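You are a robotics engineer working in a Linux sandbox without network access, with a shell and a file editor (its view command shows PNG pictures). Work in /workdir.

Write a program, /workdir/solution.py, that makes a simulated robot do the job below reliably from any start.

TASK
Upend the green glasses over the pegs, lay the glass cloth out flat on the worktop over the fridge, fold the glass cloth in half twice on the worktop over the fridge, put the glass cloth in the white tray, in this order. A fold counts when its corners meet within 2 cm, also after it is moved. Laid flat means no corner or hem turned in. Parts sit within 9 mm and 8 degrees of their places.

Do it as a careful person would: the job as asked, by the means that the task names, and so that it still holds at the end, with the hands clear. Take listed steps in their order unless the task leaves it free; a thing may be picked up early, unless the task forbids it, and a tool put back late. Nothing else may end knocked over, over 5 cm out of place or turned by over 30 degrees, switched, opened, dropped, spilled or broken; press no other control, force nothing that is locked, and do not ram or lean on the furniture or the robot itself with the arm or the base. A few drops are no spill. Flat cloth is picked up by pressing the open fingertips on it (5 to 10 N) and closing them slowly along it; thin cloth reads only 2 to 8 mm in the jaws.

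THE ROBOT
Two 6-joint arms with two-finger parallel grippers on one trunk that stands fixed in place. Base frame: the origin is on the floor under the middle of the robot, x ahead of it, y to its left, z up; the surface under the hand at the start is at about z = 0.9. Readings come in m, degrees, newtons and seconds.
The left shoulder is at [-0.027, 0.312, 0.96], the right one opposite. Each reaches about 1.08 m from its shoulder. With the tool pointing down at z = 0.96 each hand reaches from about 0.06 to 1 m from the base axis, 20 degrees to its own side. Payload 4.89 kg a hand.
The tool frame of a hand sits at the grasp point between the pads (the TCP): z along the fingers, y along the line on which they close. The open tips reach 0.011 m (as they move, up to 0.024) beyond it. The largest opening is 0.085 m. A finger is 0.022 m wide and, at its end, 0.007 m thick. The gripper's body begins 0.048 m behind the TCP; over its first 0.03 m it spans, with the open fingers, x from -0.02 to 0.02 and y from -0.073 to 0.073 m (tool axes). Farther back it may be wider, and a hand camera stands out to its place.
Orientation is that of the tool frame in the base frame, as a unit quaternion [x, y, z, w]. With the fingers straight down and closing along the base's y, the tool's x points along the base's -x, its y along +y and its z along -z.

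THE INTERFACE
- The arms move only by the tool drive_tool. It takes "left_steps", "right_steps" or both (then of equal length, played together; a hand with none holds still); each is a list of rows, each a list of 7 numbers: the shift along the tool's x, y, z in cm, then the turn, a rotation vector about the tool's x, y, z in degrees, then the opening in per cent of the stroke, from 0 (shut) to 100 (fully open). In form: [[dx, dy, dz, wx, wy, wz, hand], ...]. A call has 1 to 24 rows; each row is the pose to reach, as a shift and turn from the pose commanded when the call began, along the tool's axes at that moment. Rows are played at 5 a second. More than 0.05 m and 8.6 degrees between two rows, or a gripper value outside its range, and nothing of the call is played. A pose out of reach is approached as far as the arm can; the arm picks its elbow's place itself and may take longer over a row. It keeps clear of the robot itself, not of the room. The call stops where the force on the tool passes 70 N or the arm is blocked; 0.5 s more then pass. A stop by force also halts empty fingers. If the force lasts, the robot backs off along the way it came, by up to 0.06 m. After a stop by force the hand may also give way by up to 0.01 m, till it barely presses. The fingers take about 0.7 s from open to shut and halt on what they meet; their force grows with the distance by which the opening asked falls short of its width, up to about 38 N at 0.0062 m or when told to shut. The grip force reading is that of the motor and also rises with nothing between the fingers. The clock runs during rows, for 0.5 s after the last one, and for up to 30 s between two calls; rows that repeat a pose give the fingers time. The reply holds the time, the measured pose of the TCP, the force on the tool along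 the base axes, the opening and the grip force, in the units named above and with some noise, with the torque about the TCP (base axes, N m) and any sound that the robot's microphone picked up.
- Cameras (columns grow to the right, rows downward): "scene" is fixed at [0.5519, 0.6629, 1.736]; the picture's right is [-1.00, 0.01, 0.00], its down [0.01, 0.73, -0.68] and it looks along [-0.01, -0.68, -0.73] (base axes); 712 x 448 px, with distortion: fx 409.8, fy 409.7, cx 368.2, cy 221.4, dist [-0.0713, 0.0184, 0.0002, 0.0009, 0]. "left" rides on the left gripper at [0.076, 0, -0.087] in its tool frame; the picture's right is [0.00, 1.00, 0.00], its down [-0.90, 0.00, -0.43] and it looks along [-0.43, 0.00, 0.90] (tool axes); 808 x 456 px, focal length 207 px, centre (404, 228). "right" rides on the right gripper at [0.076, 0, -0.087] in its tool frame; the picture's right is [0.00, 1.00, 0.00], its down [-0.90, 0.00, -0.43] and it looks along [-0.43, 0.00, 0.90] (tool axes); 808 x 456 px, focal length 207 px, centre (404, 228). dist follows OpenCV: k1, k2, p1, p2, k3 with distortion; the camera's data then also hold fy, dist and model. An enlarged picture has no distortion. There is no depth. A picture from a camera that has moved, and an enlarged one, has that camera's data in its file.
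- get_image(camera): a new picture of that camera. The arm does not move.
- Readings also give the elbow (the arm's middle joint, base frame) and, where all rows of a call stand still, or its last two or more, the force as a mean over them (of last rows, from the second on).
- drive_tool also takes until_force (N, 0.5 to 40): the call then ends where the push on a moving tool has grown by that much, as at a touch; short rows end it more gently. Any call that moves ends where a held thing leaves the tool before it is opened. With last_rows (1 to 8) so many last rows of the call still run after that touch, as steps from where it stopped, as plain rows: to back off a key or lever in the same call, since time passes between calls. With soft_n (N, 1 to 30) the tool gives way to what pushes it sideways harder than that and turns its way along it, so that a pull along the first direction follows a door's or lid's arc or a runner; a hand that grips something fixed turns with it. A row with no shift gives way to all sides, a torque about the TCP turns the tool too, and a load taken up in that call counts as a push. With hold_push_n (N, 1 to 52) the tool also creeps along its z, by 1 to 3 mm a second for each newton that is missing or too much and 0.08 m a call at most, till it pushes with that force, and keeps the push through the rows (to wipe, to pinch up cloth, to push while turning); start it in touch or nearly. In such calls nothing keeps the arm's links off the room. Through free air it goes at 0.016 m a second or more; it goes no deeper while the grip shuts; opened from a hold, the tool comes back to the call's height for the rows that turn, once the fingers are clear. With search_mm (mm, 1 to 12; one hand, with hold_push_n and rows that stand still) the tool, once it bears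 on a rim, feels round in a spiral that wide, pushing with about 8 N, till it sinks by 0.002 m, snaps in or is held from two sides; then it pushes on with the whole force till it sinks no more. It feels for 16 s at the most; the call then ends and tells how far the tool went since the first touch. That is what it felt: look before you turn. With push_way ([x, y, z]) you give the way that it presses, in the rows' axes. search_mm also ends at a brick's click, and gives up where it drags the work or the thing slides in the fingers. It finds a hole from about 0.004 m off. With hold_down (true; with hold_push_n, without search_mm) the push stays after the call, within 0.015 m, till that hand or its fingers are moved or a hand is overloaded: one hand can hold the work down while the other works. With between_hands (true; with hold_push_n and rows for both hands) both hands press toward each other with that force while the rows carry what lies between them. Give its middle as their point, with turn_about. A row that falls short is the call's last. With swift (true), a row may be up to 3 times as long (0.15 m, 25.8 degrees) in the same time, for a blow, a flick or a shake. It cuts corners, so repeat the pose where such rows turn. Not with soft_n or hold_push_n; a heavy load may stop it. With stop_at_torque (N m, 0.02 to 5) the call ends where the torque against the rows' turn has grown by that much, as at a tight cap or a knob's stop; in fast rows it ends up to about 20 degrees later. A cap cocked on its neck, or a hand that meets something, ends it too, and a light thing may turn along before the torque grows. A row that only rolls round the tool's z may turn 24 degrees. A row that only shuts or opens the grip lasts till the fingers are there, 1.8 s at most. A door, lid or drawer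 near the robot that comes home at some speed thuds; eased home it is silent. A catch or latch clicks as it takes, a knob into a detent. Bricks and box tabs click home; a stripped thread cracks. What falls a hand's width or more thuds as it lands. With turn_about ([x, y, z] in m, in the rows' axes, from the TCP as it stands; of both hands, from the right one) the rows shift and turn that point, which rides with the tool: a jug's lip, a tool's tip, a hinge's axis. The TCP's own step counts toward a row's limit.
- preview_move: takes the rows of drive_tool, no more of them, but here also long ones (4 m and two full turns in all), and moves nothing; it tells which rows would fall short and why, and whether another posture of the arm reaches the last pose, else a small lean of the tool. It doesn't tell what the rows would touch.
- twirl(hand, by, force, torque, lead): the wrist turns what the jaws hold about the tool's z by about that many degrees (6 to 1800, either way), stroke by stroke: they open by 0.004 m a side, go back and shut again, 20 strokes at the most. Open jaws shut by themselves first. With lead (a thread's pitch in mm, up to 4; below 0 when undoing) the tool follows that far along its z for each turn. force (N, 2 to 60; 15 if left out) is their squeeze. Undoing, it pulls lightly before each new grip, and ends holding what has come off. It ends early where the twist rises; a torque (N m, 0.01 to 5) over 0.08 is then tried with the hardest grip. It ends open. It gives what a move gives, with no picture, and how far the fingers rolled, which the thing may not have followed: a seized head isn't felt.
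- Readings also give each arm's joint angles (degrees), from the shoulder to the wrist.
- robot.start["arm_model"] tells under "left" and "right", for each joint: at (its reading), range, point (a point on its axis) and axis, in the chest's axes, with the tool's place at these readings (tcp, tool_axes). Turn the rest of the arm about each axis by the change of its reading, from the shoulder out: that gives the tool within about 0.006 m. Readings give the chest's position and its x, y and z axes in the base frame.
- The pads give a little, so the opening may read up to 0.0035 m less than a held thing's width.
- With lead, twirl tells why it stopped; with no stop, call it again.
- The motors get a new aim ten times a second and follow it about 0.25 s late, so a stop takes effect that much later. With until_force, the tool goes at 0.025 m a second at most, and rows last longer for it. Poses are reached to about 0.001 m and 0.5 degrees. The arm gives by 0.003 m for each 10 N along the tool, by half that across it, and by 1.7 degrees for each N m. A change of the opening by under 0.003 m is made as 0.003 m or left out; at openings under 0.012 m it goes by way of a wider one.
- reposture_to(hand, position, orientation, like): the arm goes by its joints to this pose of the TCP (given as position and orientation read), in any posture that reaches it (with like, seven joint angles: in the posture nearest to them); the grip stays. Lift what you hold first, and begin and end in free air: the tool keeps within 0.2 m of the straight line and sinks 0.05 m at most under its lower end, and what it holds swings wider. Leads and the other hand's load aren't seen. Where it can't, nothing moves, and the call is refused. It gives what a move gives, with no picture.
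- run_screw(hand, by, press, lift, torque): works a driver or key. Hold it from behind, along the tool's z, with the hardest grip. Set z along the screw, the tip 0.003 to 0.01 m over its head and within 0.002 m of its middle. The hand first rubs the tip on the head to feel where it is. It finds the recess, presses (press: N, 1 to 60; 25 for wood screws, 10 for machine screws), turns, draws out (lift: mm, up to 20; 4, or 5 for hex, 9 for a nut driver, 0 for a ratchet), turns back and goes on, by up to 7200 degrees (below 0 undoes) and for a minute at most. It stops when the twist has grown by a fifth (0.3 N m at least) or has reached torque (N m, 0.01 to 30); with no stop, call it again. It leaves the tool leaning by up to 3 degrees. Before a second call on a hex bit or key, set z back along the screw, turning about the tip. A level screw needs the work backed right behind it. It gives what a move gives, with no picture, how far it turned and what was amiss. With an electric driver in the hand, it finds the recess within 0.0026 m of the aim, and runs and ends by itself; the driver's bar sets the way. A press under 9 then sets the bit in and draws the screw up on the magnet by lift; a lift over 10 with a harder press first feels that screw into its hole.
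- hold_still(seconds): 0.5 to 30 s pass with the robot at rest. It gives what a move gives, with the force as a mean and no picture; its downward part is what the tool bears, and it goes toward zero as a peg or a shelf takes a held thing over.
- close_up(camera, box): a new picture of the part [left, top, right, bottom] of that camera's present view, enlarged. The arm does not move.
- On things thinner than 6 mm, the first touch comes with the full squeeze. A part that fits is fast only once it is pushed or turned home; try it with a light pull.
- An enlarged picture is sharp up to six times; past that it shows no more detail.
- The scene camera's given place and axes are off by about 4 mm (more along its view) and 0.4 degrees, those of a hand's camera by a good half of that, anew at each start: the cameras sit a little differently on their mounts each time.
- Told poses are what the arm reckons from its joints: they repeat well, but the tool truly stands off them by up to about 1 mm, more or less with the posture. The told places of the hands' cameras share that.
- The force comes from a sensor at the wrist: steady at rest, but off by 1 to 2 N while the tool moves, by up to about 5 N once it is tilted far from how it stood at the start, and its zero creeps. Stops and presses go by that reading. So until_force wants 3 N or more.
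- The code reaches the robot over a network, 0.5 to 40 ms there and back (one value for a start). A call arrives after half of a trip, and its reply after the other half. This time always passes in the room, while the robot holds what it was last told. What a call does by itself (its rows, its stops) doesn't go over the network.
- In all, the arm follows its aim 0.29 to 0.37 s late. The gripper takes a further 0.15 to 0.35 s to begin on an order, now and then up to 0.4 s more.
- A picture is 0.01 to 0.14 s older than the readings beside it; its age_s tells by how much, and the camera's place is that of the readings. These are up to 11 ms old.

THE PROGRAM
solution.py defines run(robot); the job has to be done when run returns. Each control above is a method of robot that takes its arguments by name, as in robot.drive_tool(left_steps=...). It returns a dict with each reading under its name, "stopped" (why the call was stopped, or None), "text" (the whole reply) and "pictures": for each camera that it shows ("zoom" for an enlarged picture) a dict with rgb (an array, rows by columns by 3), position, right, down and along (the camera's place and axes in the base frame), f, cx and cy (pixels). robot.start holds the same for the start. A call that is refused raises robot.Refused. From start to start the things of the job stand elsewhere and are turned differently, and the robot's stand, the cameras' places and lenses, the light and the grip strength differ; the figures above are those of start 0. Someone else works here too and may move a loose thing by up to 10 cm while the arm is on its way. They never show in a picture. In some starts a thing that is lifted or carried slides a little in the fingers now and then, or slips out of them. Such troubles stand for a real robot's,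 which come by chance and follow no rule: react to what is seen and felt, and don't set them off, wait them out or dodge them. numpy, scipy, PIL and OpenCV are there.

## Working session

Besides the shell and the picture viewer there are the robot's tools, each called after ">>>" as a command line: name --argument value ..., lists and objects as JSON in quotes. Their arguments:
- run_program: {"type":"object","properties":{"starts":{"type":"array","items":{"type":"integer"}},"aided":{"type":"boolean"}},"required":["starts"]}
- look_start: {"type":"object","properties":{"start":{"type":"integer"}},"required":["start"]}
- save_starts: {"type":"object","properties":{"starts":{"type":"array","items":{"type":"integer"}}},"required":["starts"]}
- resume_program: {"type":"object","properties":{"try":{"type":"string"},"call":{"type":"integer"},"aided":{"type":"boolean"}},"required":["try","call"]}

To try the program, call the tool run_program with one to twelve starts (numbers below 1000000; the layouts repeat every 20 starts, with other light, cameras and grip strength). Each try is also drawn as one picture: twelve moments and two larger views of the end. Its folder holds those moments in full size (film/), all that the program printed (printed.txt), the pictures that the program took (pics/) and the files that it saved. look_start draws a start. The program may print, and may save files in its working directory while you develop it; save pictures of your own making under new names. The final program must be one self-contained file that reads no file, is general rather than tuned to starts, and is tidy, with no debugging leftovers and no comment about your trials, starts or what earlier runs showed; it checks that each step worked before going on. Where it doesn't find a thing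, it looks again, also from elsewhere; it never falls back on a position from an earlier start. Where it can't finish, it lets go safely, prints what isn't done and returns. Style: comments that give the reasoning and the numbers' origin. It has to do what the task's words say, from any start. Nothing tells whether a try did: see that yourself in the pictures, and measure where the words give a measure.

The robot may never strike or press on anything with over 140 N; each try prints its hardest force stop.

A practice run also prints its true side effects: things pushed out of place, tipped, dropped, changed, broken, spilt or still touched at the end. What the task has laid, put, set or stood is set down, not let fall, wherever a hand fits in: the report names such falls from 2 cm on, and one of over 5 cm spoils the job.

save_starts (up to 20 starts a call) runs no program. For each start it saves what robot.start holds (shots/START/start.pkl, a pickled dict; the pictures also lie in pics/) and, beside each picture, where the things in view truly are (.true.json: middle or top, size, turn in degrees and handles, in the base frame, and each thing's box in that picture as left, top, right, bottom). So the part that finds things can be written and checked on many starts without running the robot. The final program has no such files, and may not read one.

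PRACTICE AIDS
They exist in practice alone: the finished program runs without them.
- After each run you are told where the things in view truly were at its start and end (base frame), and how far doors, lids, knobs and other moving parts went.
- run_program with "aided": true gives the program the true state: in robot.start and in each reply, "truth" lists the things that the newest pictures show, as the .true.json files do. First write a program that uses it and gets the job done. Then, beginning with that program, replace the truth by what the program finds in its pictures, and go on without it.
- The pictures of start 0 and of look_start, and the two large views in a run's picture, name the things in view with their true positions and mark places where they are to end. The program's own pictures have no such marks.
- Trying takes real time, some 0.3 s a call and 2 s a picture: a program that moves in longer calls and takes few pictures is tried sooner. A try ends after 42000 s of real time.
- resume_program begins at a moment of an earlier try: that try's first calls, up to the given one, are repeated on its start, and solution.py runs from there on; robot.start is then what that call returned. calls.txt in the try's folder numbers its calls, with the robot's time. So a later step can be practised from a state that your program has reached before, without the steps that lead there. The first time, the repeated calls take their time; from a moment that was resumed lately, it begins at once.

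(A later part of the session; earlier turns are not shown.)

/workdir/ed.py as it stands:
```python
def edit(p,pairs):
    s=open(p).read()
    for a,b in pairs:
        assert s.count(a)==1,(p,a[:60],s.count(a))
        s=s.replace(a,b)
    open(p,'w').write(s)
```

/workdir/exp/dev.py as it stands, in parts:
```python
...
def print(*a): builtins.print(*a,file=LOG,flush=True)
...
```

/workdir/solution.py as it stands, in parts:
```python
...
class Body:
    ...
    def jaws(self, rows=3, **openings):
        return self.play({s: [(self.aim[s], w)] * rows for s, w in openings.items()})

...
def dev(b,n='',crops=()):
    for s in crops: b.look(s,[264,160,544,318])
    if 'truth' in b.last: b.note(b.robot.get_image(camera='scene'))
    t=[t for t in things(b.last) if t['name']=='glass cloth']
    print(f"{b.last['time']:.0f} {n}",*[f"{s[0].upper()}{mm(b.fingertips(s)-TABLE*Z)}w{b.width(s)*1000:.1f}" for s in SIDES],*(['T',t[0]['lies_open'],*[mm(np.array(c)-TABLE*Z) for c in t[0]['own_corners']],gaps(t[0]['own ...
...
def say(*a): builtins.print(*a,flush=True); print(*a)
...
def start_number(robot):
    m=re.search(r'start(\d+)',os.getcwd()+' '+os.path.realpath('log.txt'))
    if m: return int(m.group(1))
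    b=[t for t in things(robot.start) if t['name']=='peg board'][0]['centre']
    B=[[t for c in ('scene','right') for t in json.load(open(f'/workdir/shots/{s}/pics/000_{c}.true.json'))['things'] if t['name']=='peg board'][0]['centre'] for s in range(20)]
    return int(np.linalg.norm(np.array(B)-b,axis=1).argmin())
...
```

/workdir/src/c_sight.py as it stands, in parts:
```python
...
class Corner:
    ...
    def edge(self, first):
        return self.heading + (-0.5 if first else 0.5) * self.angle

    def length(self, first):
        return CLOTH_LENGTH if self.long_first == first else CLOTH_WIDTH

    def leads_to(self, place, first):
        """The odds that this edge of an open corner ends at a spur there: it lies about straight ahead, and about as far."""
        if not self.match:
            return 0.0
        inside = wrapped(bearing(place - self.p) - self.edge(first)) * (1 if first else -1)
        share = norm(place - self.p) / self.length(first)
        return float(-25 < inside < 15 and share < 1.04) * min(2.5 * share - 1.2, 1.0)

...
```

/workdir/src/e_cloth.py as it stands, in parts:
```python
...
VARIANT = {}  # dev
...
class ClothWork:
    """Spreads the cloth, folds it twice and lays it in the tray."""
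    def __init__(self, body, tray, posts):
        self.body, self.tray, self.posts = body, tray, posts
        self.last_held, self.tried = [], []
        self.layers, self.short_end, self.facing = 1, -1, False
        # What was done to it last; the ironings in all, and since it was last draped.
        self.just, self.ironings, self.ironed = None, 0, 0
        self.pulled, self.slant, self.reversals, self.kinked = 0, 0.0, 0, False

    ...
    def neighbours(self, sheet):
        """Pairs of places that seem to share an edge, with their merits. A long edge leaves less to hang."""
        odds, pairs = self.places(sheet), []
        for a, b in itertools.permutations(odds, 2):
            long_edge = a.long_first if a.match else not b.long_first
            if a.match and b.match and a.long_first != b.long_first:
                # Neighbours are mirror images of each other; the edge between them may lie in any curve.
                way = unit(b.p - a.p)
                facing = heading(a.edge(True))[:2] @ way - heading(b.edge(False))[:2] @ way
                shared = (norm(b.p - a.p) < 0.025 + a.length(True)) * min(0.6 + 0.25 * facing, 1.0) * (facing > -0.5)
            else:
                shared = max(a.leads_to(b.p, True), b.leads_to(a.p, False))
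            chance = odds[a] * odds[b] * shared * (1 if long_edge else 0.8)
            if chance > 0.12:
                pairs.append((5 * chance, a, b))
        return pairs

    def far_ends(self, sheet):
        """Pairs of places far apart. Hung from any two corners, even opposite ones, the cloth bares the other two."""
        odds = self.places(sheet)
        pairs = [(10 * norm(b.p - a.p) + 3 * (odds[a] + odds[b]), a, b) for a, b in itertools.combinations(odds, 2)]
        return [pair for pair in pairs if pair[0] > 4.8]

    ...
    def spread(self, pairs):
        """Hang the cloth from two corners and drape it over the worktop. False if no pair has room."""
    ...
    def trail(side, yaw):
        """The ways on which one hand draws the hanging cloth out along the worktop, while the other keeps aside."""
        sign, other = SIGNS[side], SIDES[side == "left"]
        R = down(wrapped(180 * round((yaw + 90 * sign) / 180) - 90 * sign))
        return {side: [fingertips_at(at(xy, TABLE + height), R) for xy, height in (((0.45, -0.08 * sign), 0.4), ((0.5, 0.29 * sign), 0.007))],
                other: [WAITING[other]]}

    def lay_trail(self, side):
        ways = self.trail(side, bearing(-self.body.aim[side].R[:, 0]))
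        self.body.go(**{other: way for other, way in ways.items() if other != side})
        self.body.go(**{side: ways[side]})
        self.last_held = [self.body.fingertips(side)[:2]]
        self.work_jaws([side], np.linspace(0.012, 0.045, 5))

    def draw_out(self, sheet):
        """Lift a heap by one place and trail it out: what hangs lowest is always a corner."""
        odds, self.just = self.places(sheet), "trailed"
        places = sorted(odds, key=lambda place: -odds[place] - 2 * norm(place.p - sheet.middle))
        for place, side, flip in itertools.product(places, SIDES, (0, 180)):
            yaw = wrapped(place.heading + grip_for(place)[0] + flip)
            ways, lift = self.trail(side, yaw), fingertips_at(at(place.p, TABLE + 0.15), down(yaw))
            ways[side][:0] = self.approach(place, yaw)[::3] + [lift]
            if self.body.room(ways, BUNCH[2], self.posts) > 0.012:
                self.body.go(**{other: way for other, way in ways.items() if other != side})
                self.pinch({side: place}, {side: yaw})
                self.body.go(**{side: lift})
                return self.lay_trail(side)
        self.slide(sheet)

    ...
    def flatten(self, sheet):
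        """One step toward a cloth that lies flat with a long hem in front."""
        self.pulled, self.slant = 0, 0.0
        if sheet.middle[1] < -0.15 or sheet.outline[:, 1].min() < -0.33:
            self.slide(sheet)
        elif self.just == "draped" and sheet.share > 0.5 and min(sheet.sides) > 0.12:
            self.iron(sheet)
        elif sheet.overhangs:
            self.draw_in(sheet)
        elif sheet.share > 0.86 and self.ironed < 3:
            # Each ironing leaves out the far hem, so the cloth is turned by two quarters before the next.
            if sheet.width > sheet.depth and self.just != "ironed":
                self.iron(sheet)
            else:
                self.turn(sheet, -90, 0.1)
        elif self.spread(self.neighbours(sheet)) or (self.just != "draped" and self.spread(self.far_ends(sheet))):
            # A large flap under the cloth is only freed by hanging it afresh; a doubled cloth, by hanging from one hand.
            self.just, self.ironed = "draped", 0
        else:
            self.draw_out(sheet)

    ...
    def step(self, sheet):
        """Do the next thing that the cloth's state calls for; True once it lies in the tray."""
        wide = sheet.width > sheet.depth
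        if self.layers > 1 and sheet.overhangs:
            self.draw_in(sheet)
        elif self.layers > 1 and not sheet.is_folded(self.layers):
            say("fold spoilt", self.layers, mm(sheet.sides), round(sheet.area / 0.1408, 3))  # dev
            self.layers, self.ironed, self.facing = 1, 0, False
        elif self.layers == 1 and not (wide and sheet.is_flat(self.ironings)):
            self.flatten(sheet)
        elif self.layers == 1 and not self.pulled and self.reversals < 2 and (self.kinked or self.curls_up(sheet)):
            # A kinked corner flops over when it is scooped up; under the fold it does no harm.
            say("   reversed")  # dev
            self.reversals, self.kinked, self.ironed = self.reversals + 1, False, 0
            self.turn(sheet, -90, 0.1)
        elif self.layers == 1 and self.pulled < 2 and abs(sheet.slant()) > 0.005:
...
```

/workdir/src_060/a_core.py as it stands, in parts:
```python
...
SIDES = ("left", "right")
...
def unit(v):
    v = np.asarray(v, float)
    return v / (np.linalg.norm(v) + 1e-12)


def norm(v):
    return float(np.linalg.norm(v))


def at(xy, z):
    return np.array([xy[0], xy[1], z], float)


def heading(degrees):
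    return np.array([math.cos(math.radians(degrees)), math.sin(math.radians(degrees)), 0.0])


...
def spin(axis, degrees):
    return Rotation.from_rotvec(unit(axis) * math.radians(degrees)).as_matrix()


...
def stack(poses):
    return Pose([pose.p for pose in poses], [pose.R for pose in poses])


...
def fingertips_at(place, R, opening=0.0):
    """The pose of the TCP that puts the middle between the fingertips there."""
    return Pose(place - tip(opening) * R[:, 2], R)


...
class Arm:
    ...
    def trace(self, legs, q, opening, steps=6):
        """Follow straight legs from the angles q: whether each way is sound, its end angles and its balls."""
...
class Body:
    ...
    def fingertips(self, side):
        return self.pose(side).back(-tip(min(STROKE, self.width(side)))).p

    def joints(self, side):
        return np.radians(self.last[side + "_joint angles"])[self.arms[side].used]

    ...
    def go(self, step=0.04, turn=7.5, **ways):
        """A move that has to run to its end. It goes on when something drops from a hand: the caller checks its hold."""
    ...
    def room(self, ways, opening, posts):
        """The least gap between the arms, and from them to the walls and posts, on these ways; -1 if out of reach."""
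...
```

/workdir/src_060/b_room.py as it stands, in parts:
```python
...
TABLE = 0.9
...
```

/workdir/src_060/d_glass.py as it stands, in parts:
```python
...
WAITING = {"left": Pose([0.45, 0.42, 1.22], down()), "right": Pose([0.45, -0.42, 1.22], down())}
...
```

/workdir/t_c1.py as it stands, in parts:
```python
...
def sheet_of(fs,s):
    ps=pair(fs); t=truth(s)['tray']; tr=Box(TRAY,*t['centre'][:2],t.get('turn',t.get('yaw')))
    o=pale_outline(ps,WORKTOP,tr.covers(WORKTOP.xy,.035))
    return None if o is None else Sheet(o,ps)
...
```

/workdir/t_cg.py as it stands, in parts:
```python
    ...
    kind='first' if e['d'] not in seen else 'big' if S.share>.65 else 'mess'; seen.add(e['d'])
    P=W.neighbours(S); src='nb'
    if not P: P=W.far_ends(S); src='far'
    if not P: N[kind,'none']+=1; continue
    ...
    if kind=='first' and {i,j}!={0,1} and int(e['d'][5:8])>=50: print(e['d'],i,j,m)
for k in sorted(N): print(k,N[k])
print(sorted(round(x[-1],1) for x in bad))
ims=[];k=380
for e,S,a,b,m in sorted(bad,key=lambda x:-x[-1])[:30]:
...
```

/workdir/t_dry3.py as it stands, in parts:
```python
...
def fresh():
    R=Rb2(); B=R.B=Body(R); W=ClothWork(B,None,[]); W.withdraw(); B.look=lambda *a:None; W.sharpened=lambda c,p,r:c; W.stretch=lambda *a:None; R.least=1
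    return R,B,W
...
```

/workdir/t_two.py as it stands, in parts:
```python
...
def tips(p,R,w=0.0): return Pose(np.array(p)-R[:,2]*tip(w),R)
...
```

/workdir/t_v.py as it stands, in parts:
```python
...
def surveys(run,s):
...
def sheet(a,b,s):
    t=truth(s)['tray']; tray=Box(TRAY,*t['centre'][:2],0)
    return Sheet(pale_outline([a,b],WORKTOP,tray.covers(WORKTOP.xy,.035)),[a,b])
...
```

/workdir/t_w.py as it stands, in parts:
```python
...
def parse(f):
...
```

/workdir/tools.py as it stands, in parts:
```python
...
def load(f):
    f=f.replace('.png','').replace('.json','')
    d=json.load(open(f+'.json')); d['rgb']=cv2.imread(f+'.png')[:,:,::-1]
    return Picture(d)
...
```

View /workdir/v/a.png

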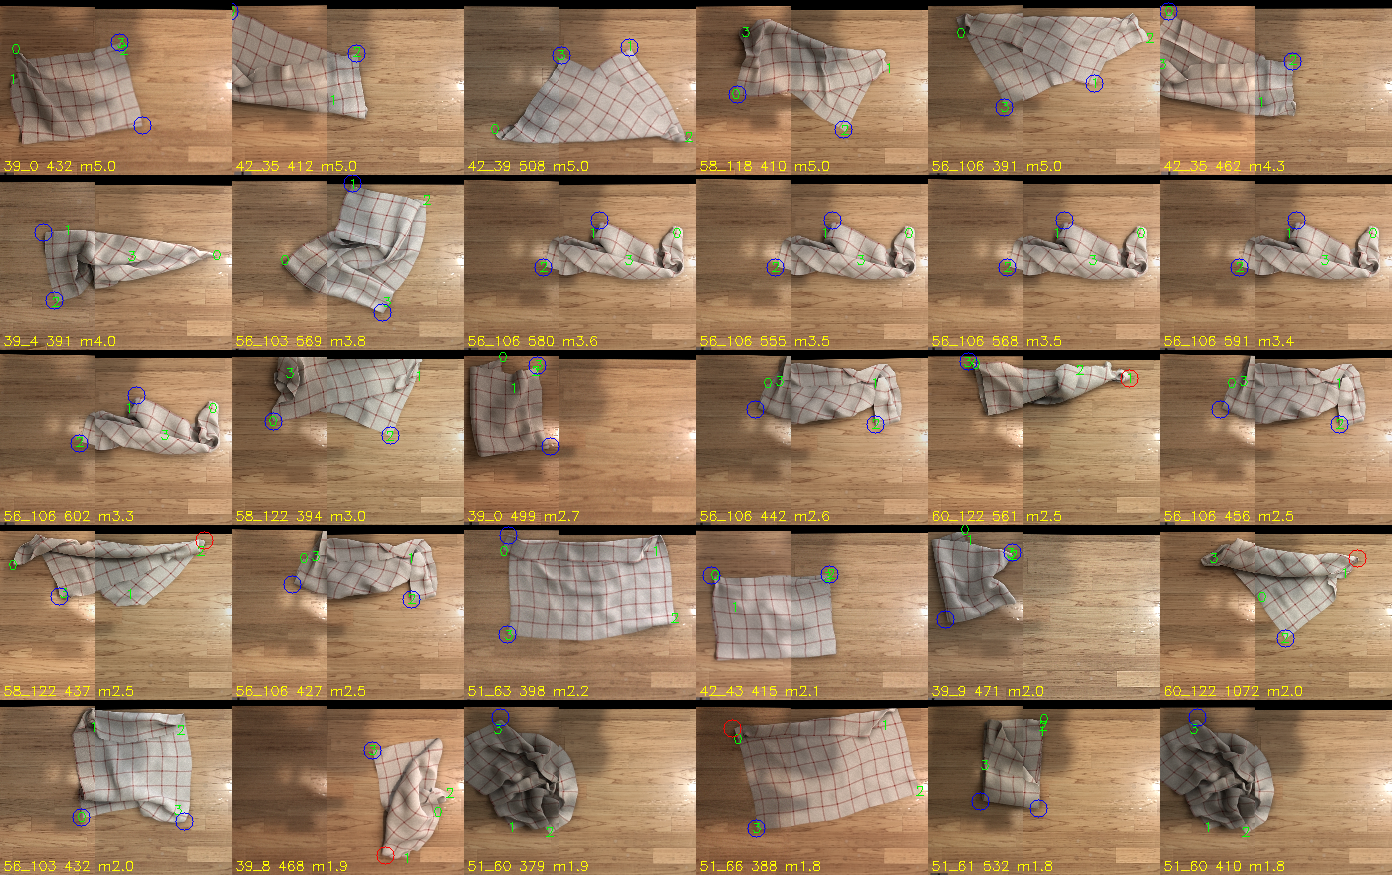

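```bash
cd /workdir && python - <<'E'
from ed import edit
edit('src/e_cloth.py',[('''            if a.match and b.match and a.long_first != b.long_first:
                # Neighbours are mirror images of each other; the edge between them may lie in any curve.
                way = unit(b.p - a.p)
                facing = heading(a.edge(True))[:2] @ way - heading(b.edge(False))[:2] @ way
                shared = (norm(b.p - a.p) < 0.025 + a.length(True)) * min(0.6 + 0.25 * facing, 1.0) * (facing > -0.5)
            else:
                shared = max(a.leads_to(b.p, True), b.leads_to(a.p, False))
''','''            shared = max(a.leads_to(b.p, True), b.leads_to(a.p, False))
            if a.match and b.match and a.long_first != b.long_first and norm(b.p - a.p) < 0.025 + a.length(True):
                # Neighbours are mirror images, and the edge between them may lie in any curve. But so are the
                # peaks of a cloth that is doubled along its diagonal; their edges run on to its tips.
                facing = (heading(a.edge(True)) - heading(b.edge(False)))[:2] @ unit(b.p - a.p)
                onward = max(max(a.leads_to(place.p, True), b.leads_to(place.p, False)) * (place not in (a, b)) for place in odds)
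                shared = max(shared, min(0.5 + 0.3 * facing, 1.0) * (1 - onward ** 3))
'''),
('''        self.last_held = [self.body.fingertips(side)[:2]]
''','''        self.last_held, self.trails = [self.body.fingertips(side)[:2]], self.trails + 1
'''),
('''        """Lift a heap by one place and trail it out: what hangs lowest is always a corner."""
        odds, self.just = self.places(sheet), "trailed"
        places = sorted(odds, key=lambda place: -odds[place] - 2 * norm(place.p - sheet.middle))
''','''        """Lift a heap by one place and trail it out. The tail is always a corner, so the next time it is taken by that."""
        odds, head = self.places(sheet), self.last_held[0] if self.trails else sheet.middle
        places = sorted(odds, key=lambda place: -odds[place] - 3 * norm(place.p - head))
        self.just = None
'''),
('''        elif self.spread(self.neighbours(sheet)) or (self.just != "draped" and self.spread(self.far_ends(sheet))):
            # A large flap under the cloth is only freed by hanging it afresh; a doubled cloth, by hanging from one hand.
            self.just, self.ironed = "draped", 0
''','''        elif self.spread(self.neighbours(sheet)) or ((self.trails > 1 or sheet.share > 0.55) and self.spread(self.far_ends(sheet))):
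            # A large flap under the cloth is only freed by hanging it afresh.
            self.just, self.ironed, self.trails = "draped", 0, 0
'''),
('''        # What was done to it last; the ironings in all, and since it was last draped.
        self.just, self.ironings, self.ironed = None, 0, 0
''','''        # What was done to it last; the ironings in all; the ironings and trailings since it was last draped.
        self.just, self.ironings, self.ironed, self.trails = None, 0, 0, 0
''')])
E
sed -i 's/^    if src==.nb. and res!=.good.: bad.append((e,S,a,b,m))/&\n    if src=="nb" and res=="good": N["goodm",kind,min(int(m*2)\/2,3)]+=1/' t_cg.py; sed -i 's/^for k in sorted(N)/for k in sorted(N,key=str)/' t_cg.py; python t_cg.py | sed 's/np.float64//g'
```

```text
runs/056_start104 0 2 2.8212533891111007
('big', 'far', 0, 'diag') 1
('big', 'nb', 1, 'false') 4
('big', 'nb', 1, 'good') 15
('big', 'nb', 2, 'false') 1
('big', 'nb', 2, 'good') 67
('first', 'far', 0, 'false') 1
('first', 'nb', 1, 'false') 2
('first', 'nb', 2, 'diag') 1
('first', 'nb', 2, 'false') 2
('first', 'nb', 2, 'good') 92
('goodm', 'big', 0.5) 1
('goodm', 'big', 1.5) 6
('goodm', 'big', 2.0) 12
('goodm', 'big', 2.5) 1
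('goodm', 'big', 3) 62
('goodm', 'first', 1.0) 1
('goodm', 'first', 2.0) 6
('goodm', 'first', 2.5) 10
('goodm', 'first', 3) 75
('goodm', 'mess', 0.5) 2
('goodm', 'mess', 1.0) 1
('goodm', 'mess', 1.5) 7
('goodm', 'mess', 2.0) 4
('goodm', 'mess', 2.5) 4
('goodm', 'mess', 3) 10
('mess', 'far', 0, 'diag') 3
('mess', 'far', 0, 'false') 29
('mess', 'far', 0, 'good') 3
('mess', 'far', 1, 'diag') 1
('mess', 'far', 1, 'false') 10
('mess', 'far', 1, 'good') 1
('mess', 'nb', 1, 'diag') 2
('mess', 'nb', 1, 'false') 11
('mess', 'nb', 1, 'good') 13
('mess', 'nb', 2, 'diag') 7
('mess', 'nb', 2, 'false') 16
('mess', 'nb', 2, 'good') 15
('mess', 'none') 14
[(0.7), (0.7), (0.8), (0.9), (1.0), (1.0), (1.1), (1.1), (1.1), (1.1), (1.1), (1.3), (1.5), (1.6), (1.6), (1.7), (1.8), (1.8), (1.8), (1.8), (1.9), (1.9), (2.0), (2.0), (2.0), (2.1), (2.2), (2.3), 2.3, (2.4), (2.4), (2.5), (2.5), (2.5), (2.6), (2.8), (3.2), (3.3), (3.4), (3.5), (3.5), (3.5), (3.6), 4.0, 4.1, 5.0]
```

```bash
cd /workdir && python - <<'E'
from ed import edit
edit('src/e_cloth.py',[('''                # Neighbours are mirror images, and the edge between them may lie in any curve. But so are the
                # peaks of a cloth that is doubled along its diagonal; their edges run on to its tips.
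''','''                # Neighbours are mirror images, and the edge between them may lie in any curve. But so are the
                # peaks of a cloth that has been hung by its diagonal; their edges run on to its tips.
'''),('''(1 - onward ** 3))''','''(1 - bool(self.last_held) * onward ** 2))''')])
E
python - <<'E'
s=open('/workdir/t_cg.py').read()
s=s.replace("    P=W.neighbours(S); src='nb'\n","    W.last_held=[] if kind=='first' else [np.zeros(2)]; P=W.neighbours(S); src='nb'\n    if kind=='first' and int(e['d'][5:8])>=50: MM.append((sorted([p[0] for p in P]+[0])[::-1][:2]))\n").replace("bad=[]","bad=[]; MM=[]").replace("ims=[];k=380","MM=np.array(MM); print(np.sort(MM[:,0])[:8].round(1),np.sort(MM[:,0]-MM[:,1])[:8].round(1)); ims=[];k=380")
open('/workdir/t_cg.py','w').write(s)
E
python t_cg.py | sed 's/np.float64//g' | grep -v "'far'"
```

```text
('big', 'nb', 1, 'false') 4
('big', 'nb', 1, 'good') 15
('big', 'nb', 2, 'false') 1
('big', 'nb', 2, 'good') 67
('first', 'nb', 1, 'false') 2
('first', 'nb', 2, 'false') 1
('first', 'nb', 2, 'good') 94
('goodm', 'big', 0.5) 1
('goodm', 'big', 1.5) 6
('goodm', 'big', 2.0) 12
('goodm', 'big', 2.5) 1
('goodm', 'big', 3) 62
('goodm', 'first', 2.0) 1
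('goodm', 'first', 3) 93
('goodm', 'mess', 0.5) 2
('goodm', 'mess', 1.0) 1
('goodm', 'mess', 1.5) 8
('goodm', 'mess', 2.0) 3
('goodm', 'mess', 2.5) 4
('goodm', 'mess', 3) 10
('mess', 'nb', 1, 'diag') 2
('mess', 'nb', 1, 'false') 11
('mess', 'nb', 1, 'good') 13
('mess', 'nb', 2, 'diag') 7
('mess', 'nb', 2, 'false') 16
('mess', 'nb', 2, 'good') 15
('mess', 'none') 14
[(0.7), (0.7), (0.8), (0.9), (1.0), (1.0), (1.1), (1.1), (1.1), (1.1), (1.1), (1.3), (1.5), (1.6), (1.6), (1.7), (1.8), (1.8), (1.8), (1.8), (1.9), (1.9), (2.0), (2.0), (2.0), (2.1), (2.2), (2.3), 2.3, (2.4), (2.4), (2.4), (2.5), (2.5), (2.8), (3.3), (3.4), (3.5), (3.5), (3.5), (3.6), 4.0, 4.1, 5.0]
[4.5 4.5 4.5 4.5 4.7 4.7 4.7 4.8] [1.8 2.  2.3 2.3 2.4 2.4 2.4 2.4]
```

```bash
cd /workdir && sed -i 's/if chance > 0.12:/if chance > 0.25:/' src/e_cloth.py && cat t_dry3.py | head -50
```

```text
from t_dry2 import *
def fake(mid,yaw,w,d):
    c=[np.array(mid)+ (spin(Z,yaw)@np.array([sx*d/2,sy*w/2,0]))[:2] for sx,sy in((-1,1),(-1,-1),(1,-1),(1,1))]
    o=np.concatenate([np.linspace(c[i],c[(i+1)%4],300,endpoint=False) for i in range(4)])
    return Sheet(o,[])
class Rb2(Rb):
    least=1
    def drive_tool(s,**k):
        out=Rb.drive_tool(s,**k)
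        J={side:np.radians(out.get(side+'_joint angles',s.B.last[side+'_joint angles']))[s.B.arms[side].used][None] for side in SIDES}
        (l,lr),(r,rr)=[s.B.arms[side].balls(J[side],.085) for side in SIDES]
        g=(np.linalg.norm(l[0][:,None]-r[0][None],axis=-1)-lr[:,None]-rr[None]).min(); s.least=min(s.least,g)
        return out
def fresh():
    R=Rb2(); B=R.B=Body(R); W=ClothWork(B,None,[]); W.withdraw(); B.look=lambda *a:None; W.sharpened=lambda c,p,r:c; W.stretch=lambda *a:None; R.least=1
    return R,B,W
if __name__=='__main__':
  for name,f in [('iron',lambda W:W.iron(fake((.46,.07),8,.44,.29))),('turn1',lambda W:W.turn(fake((.51,.06),0,.44,.32),-90,.1)),('turn2',lambda W:W.turn(fake((.53,.1),3,.32,.44),-90,.1)),('turn3',lambda W:W.turn(fake((.53,.1),-30,.32,.44),-90,.1)),('turn4',lambda W:W.turn(fake((.53,.1),30,.32,.44),-90,.1))]:
    R,B,W=fresh(); print(name); f(W); W.withdraw(); print('  least',round(R.least,3))
  for s in (32,35):
    n,a,b=surveys(42,s)[1]; S=sheet(a,b,s%20); R,B,W=fresh()
    print(s,W.spread(W.neighbours(S),PLEAT)); W.withdraw(); print(R.least)
```

```bash
cd /workdir && head -40 t_dry2.py; cat > t_ch.py <<'E'
from t_dry3 import *
from t_c1 import sheet_of
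import time
D=pickle.load(open('v/surveys.pkl','rb'))
for d,s,t,op,C,fs in [x for x in D if x[0] in('runs/060_start122','runs/058_start113')]:
    S=sheet_of(fs,s)
    if S.overhangs: continue
    for trails in (0,2):
        R,B,W=fresh(); W.last_held=[np.zeros(2)]; W.trails=trails; log=[]
        for n in ('draw_out','slide','iron','turn','lay_trail'):
            f=getattr(W,n); setattr(W,n,(lambda f,n:lambda *a:(log.append(n),f(*a))[1])(f,n))
        t0=time.time()
        try: W.flatten(S)
        except Trouble as e: log.append(str(e))
        sys.stderr.write(f"{t} {trails} {W.just} {log} {time.time()-t0:.1f}s\n")
        if 'draw_out' not in log: break
E
python t_ch.py >/dev/null
```

```text
# offline: run the cloth motions on a fake robot that follows every row
from t_v import *
st=pickle.load(open('shots/0/start.pkl','rb'))
ns['mm']=lambda p:np.round(np.array(list(p))*1000); ns['dev']=lambda *a,**k:None; ns['dev_sheet']=lambda *a:None
class Rb:
    start=st; Refused=KeyError
    def __init__(s): s.B=None
    def preview_move(s,**k): return {'text':'every row is in reach'}
    def drive_tool(s,**k):
        out={'stopped':None}
        for side in SIDES:
            rows=k.get(side+'_steps')
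            if not rows: continue
            assert len(rows)<=24; prev=np.zeros(7); A=s.B.aim[side]; q=s.B.joints(side)[None]
            for r in map(np.array,rows):
                d=norm(r[:3]-prev[:3]); t=np.degrees((Rotation.from_rotvec(np.radians(prev[3:6])).inv()*Rotation.from_rotvec(np.radians(r[3:6]))).magnitude())
                if d>5 or t>8.6: print('   ROW',side,round(d,1),round(t,1))
                prev=r; P=A@Pose(r[:3]/100,Rotation.from_rotvec(np.radians(r[3:6])).as_matrix()); q,ok=s.B.arms[side].solve(stack([P]),q)
            if not ok[0]: print('   unsound',side,P.p.round(2),np.degrees(q).round())
            J=np.array(s.B.last[side+'_joint angles']); J[s.B.arms[side].used]=np.degrees(q[0])
            out.update({side+'_position':P.p,side+'_orientation':Rotation.from_matrix(P.R).as_quat(),side+'_width':max(.002,r[6]/100*STROKE),side+'_joint angles':J,side+'_contact_force':[0,0,9]})
        return out
if __name__=='__main__':
  for s in (32,35):
    n,a,b=surveys(42,s)[1]; S=sheet(a,b,s%20); R=Rb(); B=R.B=Body(R); W=ClothWork(B,None,[]); W.withdraw(); B.look=lambda *a:None; W.sharpened=lambda c,p,r:c
    W.stretch=lambda *a:None
    print(s,W.spread(W.neighbours(S),PLEAT)); W.withdraw()328 0 None ['slide'] 0.0s
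341 0 draped [] 0.2s
382 0 draped [] 0.2s
344 0 draped [] 0.3s
392 0 None ['draw_out', 'lay_trail'] 0.1s
392 2 draped [] 0.2s
459 0 None ['draw_out', 'lay_trail'] 0.1s
459 2 draped [] 0.2s
516 0 None ['draw_out', 'lay_trail'] 0.1s
516 2 draped [] 0.2s
561 0 draped [] 0.2s
617 0 None ['draw_out', 'lay_trail'] 0.1s
617 2 draped [] 0.2s
668 0 draped [] 0.3s
707 0 None ['draw_out', 'lay_trail'] 0.1s
707 2 draped [] 0.2s
758 0 draped [] 0.2s
820 0 None ['draw_out', 'lay_trail'] 0.1s
820 2 draped [] 0.2s
881 0 draped [] 0.3s
923 0 None ['draw_out', 'lay_trail'] 0.2s
923 2 draped [] 0.2s
976 0 None ['draw_out', 'lay_trail'] 0.1s
976 2 draped [] 0.2s
1014 0 None ['draw_out', 'lay_trail'] 0.1s
1014 2 draped [] 0.2s
1072 0 draped [] 0.2s
1148 0 draped [] 0.2s
1186 0 draped [] 0.2s
1210 0 draped [] 0.2s
```

```bash
cd /workdir && python - <<'E'
from ed import edit
edit('src/e_cloth.py',[('''        """The ways on which one hand draws the hanging cloth out along the worktop, while the other keeps aside."""
''','''        """The ways on which one hand lifts the cloth clear and lays it out along the worktop, while the other keeps aside.

        To reach as high as its diagonal is long, the hand has to lean.
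        """
'''),
('''        return {side: [fingertips_at(at(xy, TABLE + height), R) for xy, height in (((0.45, -0.08 * sign), 0.4), ((0.5, 0.29 * sign), 0.007))],
                other: [WAITING[other]]}
''','''        stations = (0.47, 0.0, 0.33, 20), (0.47, -0.21, 0.55, 55), (0.47, -0.11, 0.47, 45), (0.5, 0.3, 0.007, 0)
        return {side: [fingertips_at(at((x, sign * y), TABLE + up), spin(X, -sign * lean) @ R) for x, y, up, lean in stations],
                other: [WAITING[other]]}
''')])
E
cat > t_ci.py <<'E'
from t_dry3 import *
for side in SIDES:
  for yaw in (-90,90):
    R,B,W=fresh(); ways=W.trail(side,yaw); o=SIDES[side=='left']; B.go(**{o:ways[o]})
    print(side,yaw,[round(B.room({side:ways[side][:n]},0.02,[(.78,-.2,1.056)]),3) for n in range(1,5)],ways[side][1].R[:,2].round(2))
    q=B.joints(side)
    for n in range(1,5): s_,qq,_=B.arms[side].trace([stack([p]) for p in ways[side][:n]],q,0.0); print('    ',s_,np.degrees(qq).round())
E
python t_ci.py; python t_ch.py 2>&1 | grep -c unsound;  python t_ch.py 2>&1 | grep "unsound\|ROW\|slide" | head
```

```text
left -90 [np.float64(0.035), np.float64(0.035), np.float64(0.035), np.float64(0.035)] [ 0.   -0.82 -0.57]
     [ True] [[ 24.   3.  75.  86.  72. -65.]]
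     [ True] [[ 32.  19.  44. 100.  46. -43.]]
     [ True] [[ 25.   8.  62.  92.  50. -56.]]
     [ True] [[ -2.   1. 122. 123.  90. -92.]]
left 90 [np.float64(0.035), np.float64(0.035), np.float64(0.035), np.float64(0.035)] [ 0.   -0.82 -0.57]
     [ True] [[ 24.   3.  75.  86.  72. 115.]]
     [ True] [[ 32.  19.  44. 100.  46. 137.]]
     [ True] [[ 25.   8.  62.  92.  50. 124.]]
     [ True] [[ -2.   1. 122. 123.  90.  88.]]
right -90 [np.float64(0.121), np.float64(0.121), np.float64(0.121), np.float64(0.106)] [ 0.    0.82 -0.57]
     [ True] [[ 24.   3.  75.  86.  72. 115.]]
     [ True] [[ 32.  19.  44. 100.  46. 137.]]
     [ True] [[ 25.   8.  62.  92.  50. 124.]]
     [ True] [[ -2.   1. 122. 123.  90.  88.]]
right 90 [np.float64(0.115), np.float64(0.115), np.float64(0.115), np.float64(0.106)] [ 0.    0.82 -0.57]
     [ True] [[ 24.   3.  74.  86.  72. -65.]]
     [ True] [[ 32.  19.  44. 100.  46. -43.]]
     [ True] [[ 25.   8.  62.  92.  50. -56.]]
     [ True] [[ -2.   1. 122. 123.  90. -92.]]
4
328 0 None ['slide'] 0.0s
   unsound right [ 0.41 -0.01  1.  ] [[ 35.   7. 104. 113.  91. 170.]]
   unsound right [ 0.35 -0.01  0.93] [[ 39.   7. 115. 122.  90. 174.]]
   unsound right [ 0.35 -0.01  0.93] [[ 39.   7. 116. 122.  90. 174.]]
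   unsound right [ 0.35 -0.01  1.  ] [[ 39.   2. 109. 111.  90. 174.]]
```

```bash
cd /workdir && cat > exp/e44.py <<'E'
import traceback
whole=run; plain_dev=dev
DROP={0:('hang',1,['right']),1:('hang',1,['left','right']),2:('apex',1,['left']),3:('apex',2,['right']),4:('hanging',1,['left']),5:('hang',1,['left'])}
def run(robot):
    n=start_number(robot); VARIANT.update(turns=42); name,count,sides=DROP[n%6]; seen=[0]
    def hooked(b,m='',crops=()):
        plain_dev(b,m,crops)
        if m==name:
            seen[0]+=1
            if seen[0]==count:
                say('DROP',name,count,sides,round(b.last['time'])); b.jaws(6,**{s:.04 for s in sides}); b.jaws(4,**{s:0.0 for s in sides}); plain_dev(b,'dropped')
    globals()['dev']=hooked
    old=ClothWork.finish
    def finish(self):
        print('== flat')
        try: old(self)
        except Exception as e:
            say('TROUBLE',repr(e)[:100],round(self.body.last['time'])); print(traceback.format_exc()[-900:]); print(self.body.last['text'][:300]); dev(self.body,'trouble'); raise
    ClothWork.finish=finish
    whole(robot)
E
sed -i 's/            self.layers, self.ironed, self.facing = 1, 0, False/&\n            print("== flat")  # dev/' src/e_cloth.py
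./m.sh exp/e44.py; python -c "import ast;ast.parse(open('solution.py').read())"; cp -r src src_061
```

```text
(no output)
```

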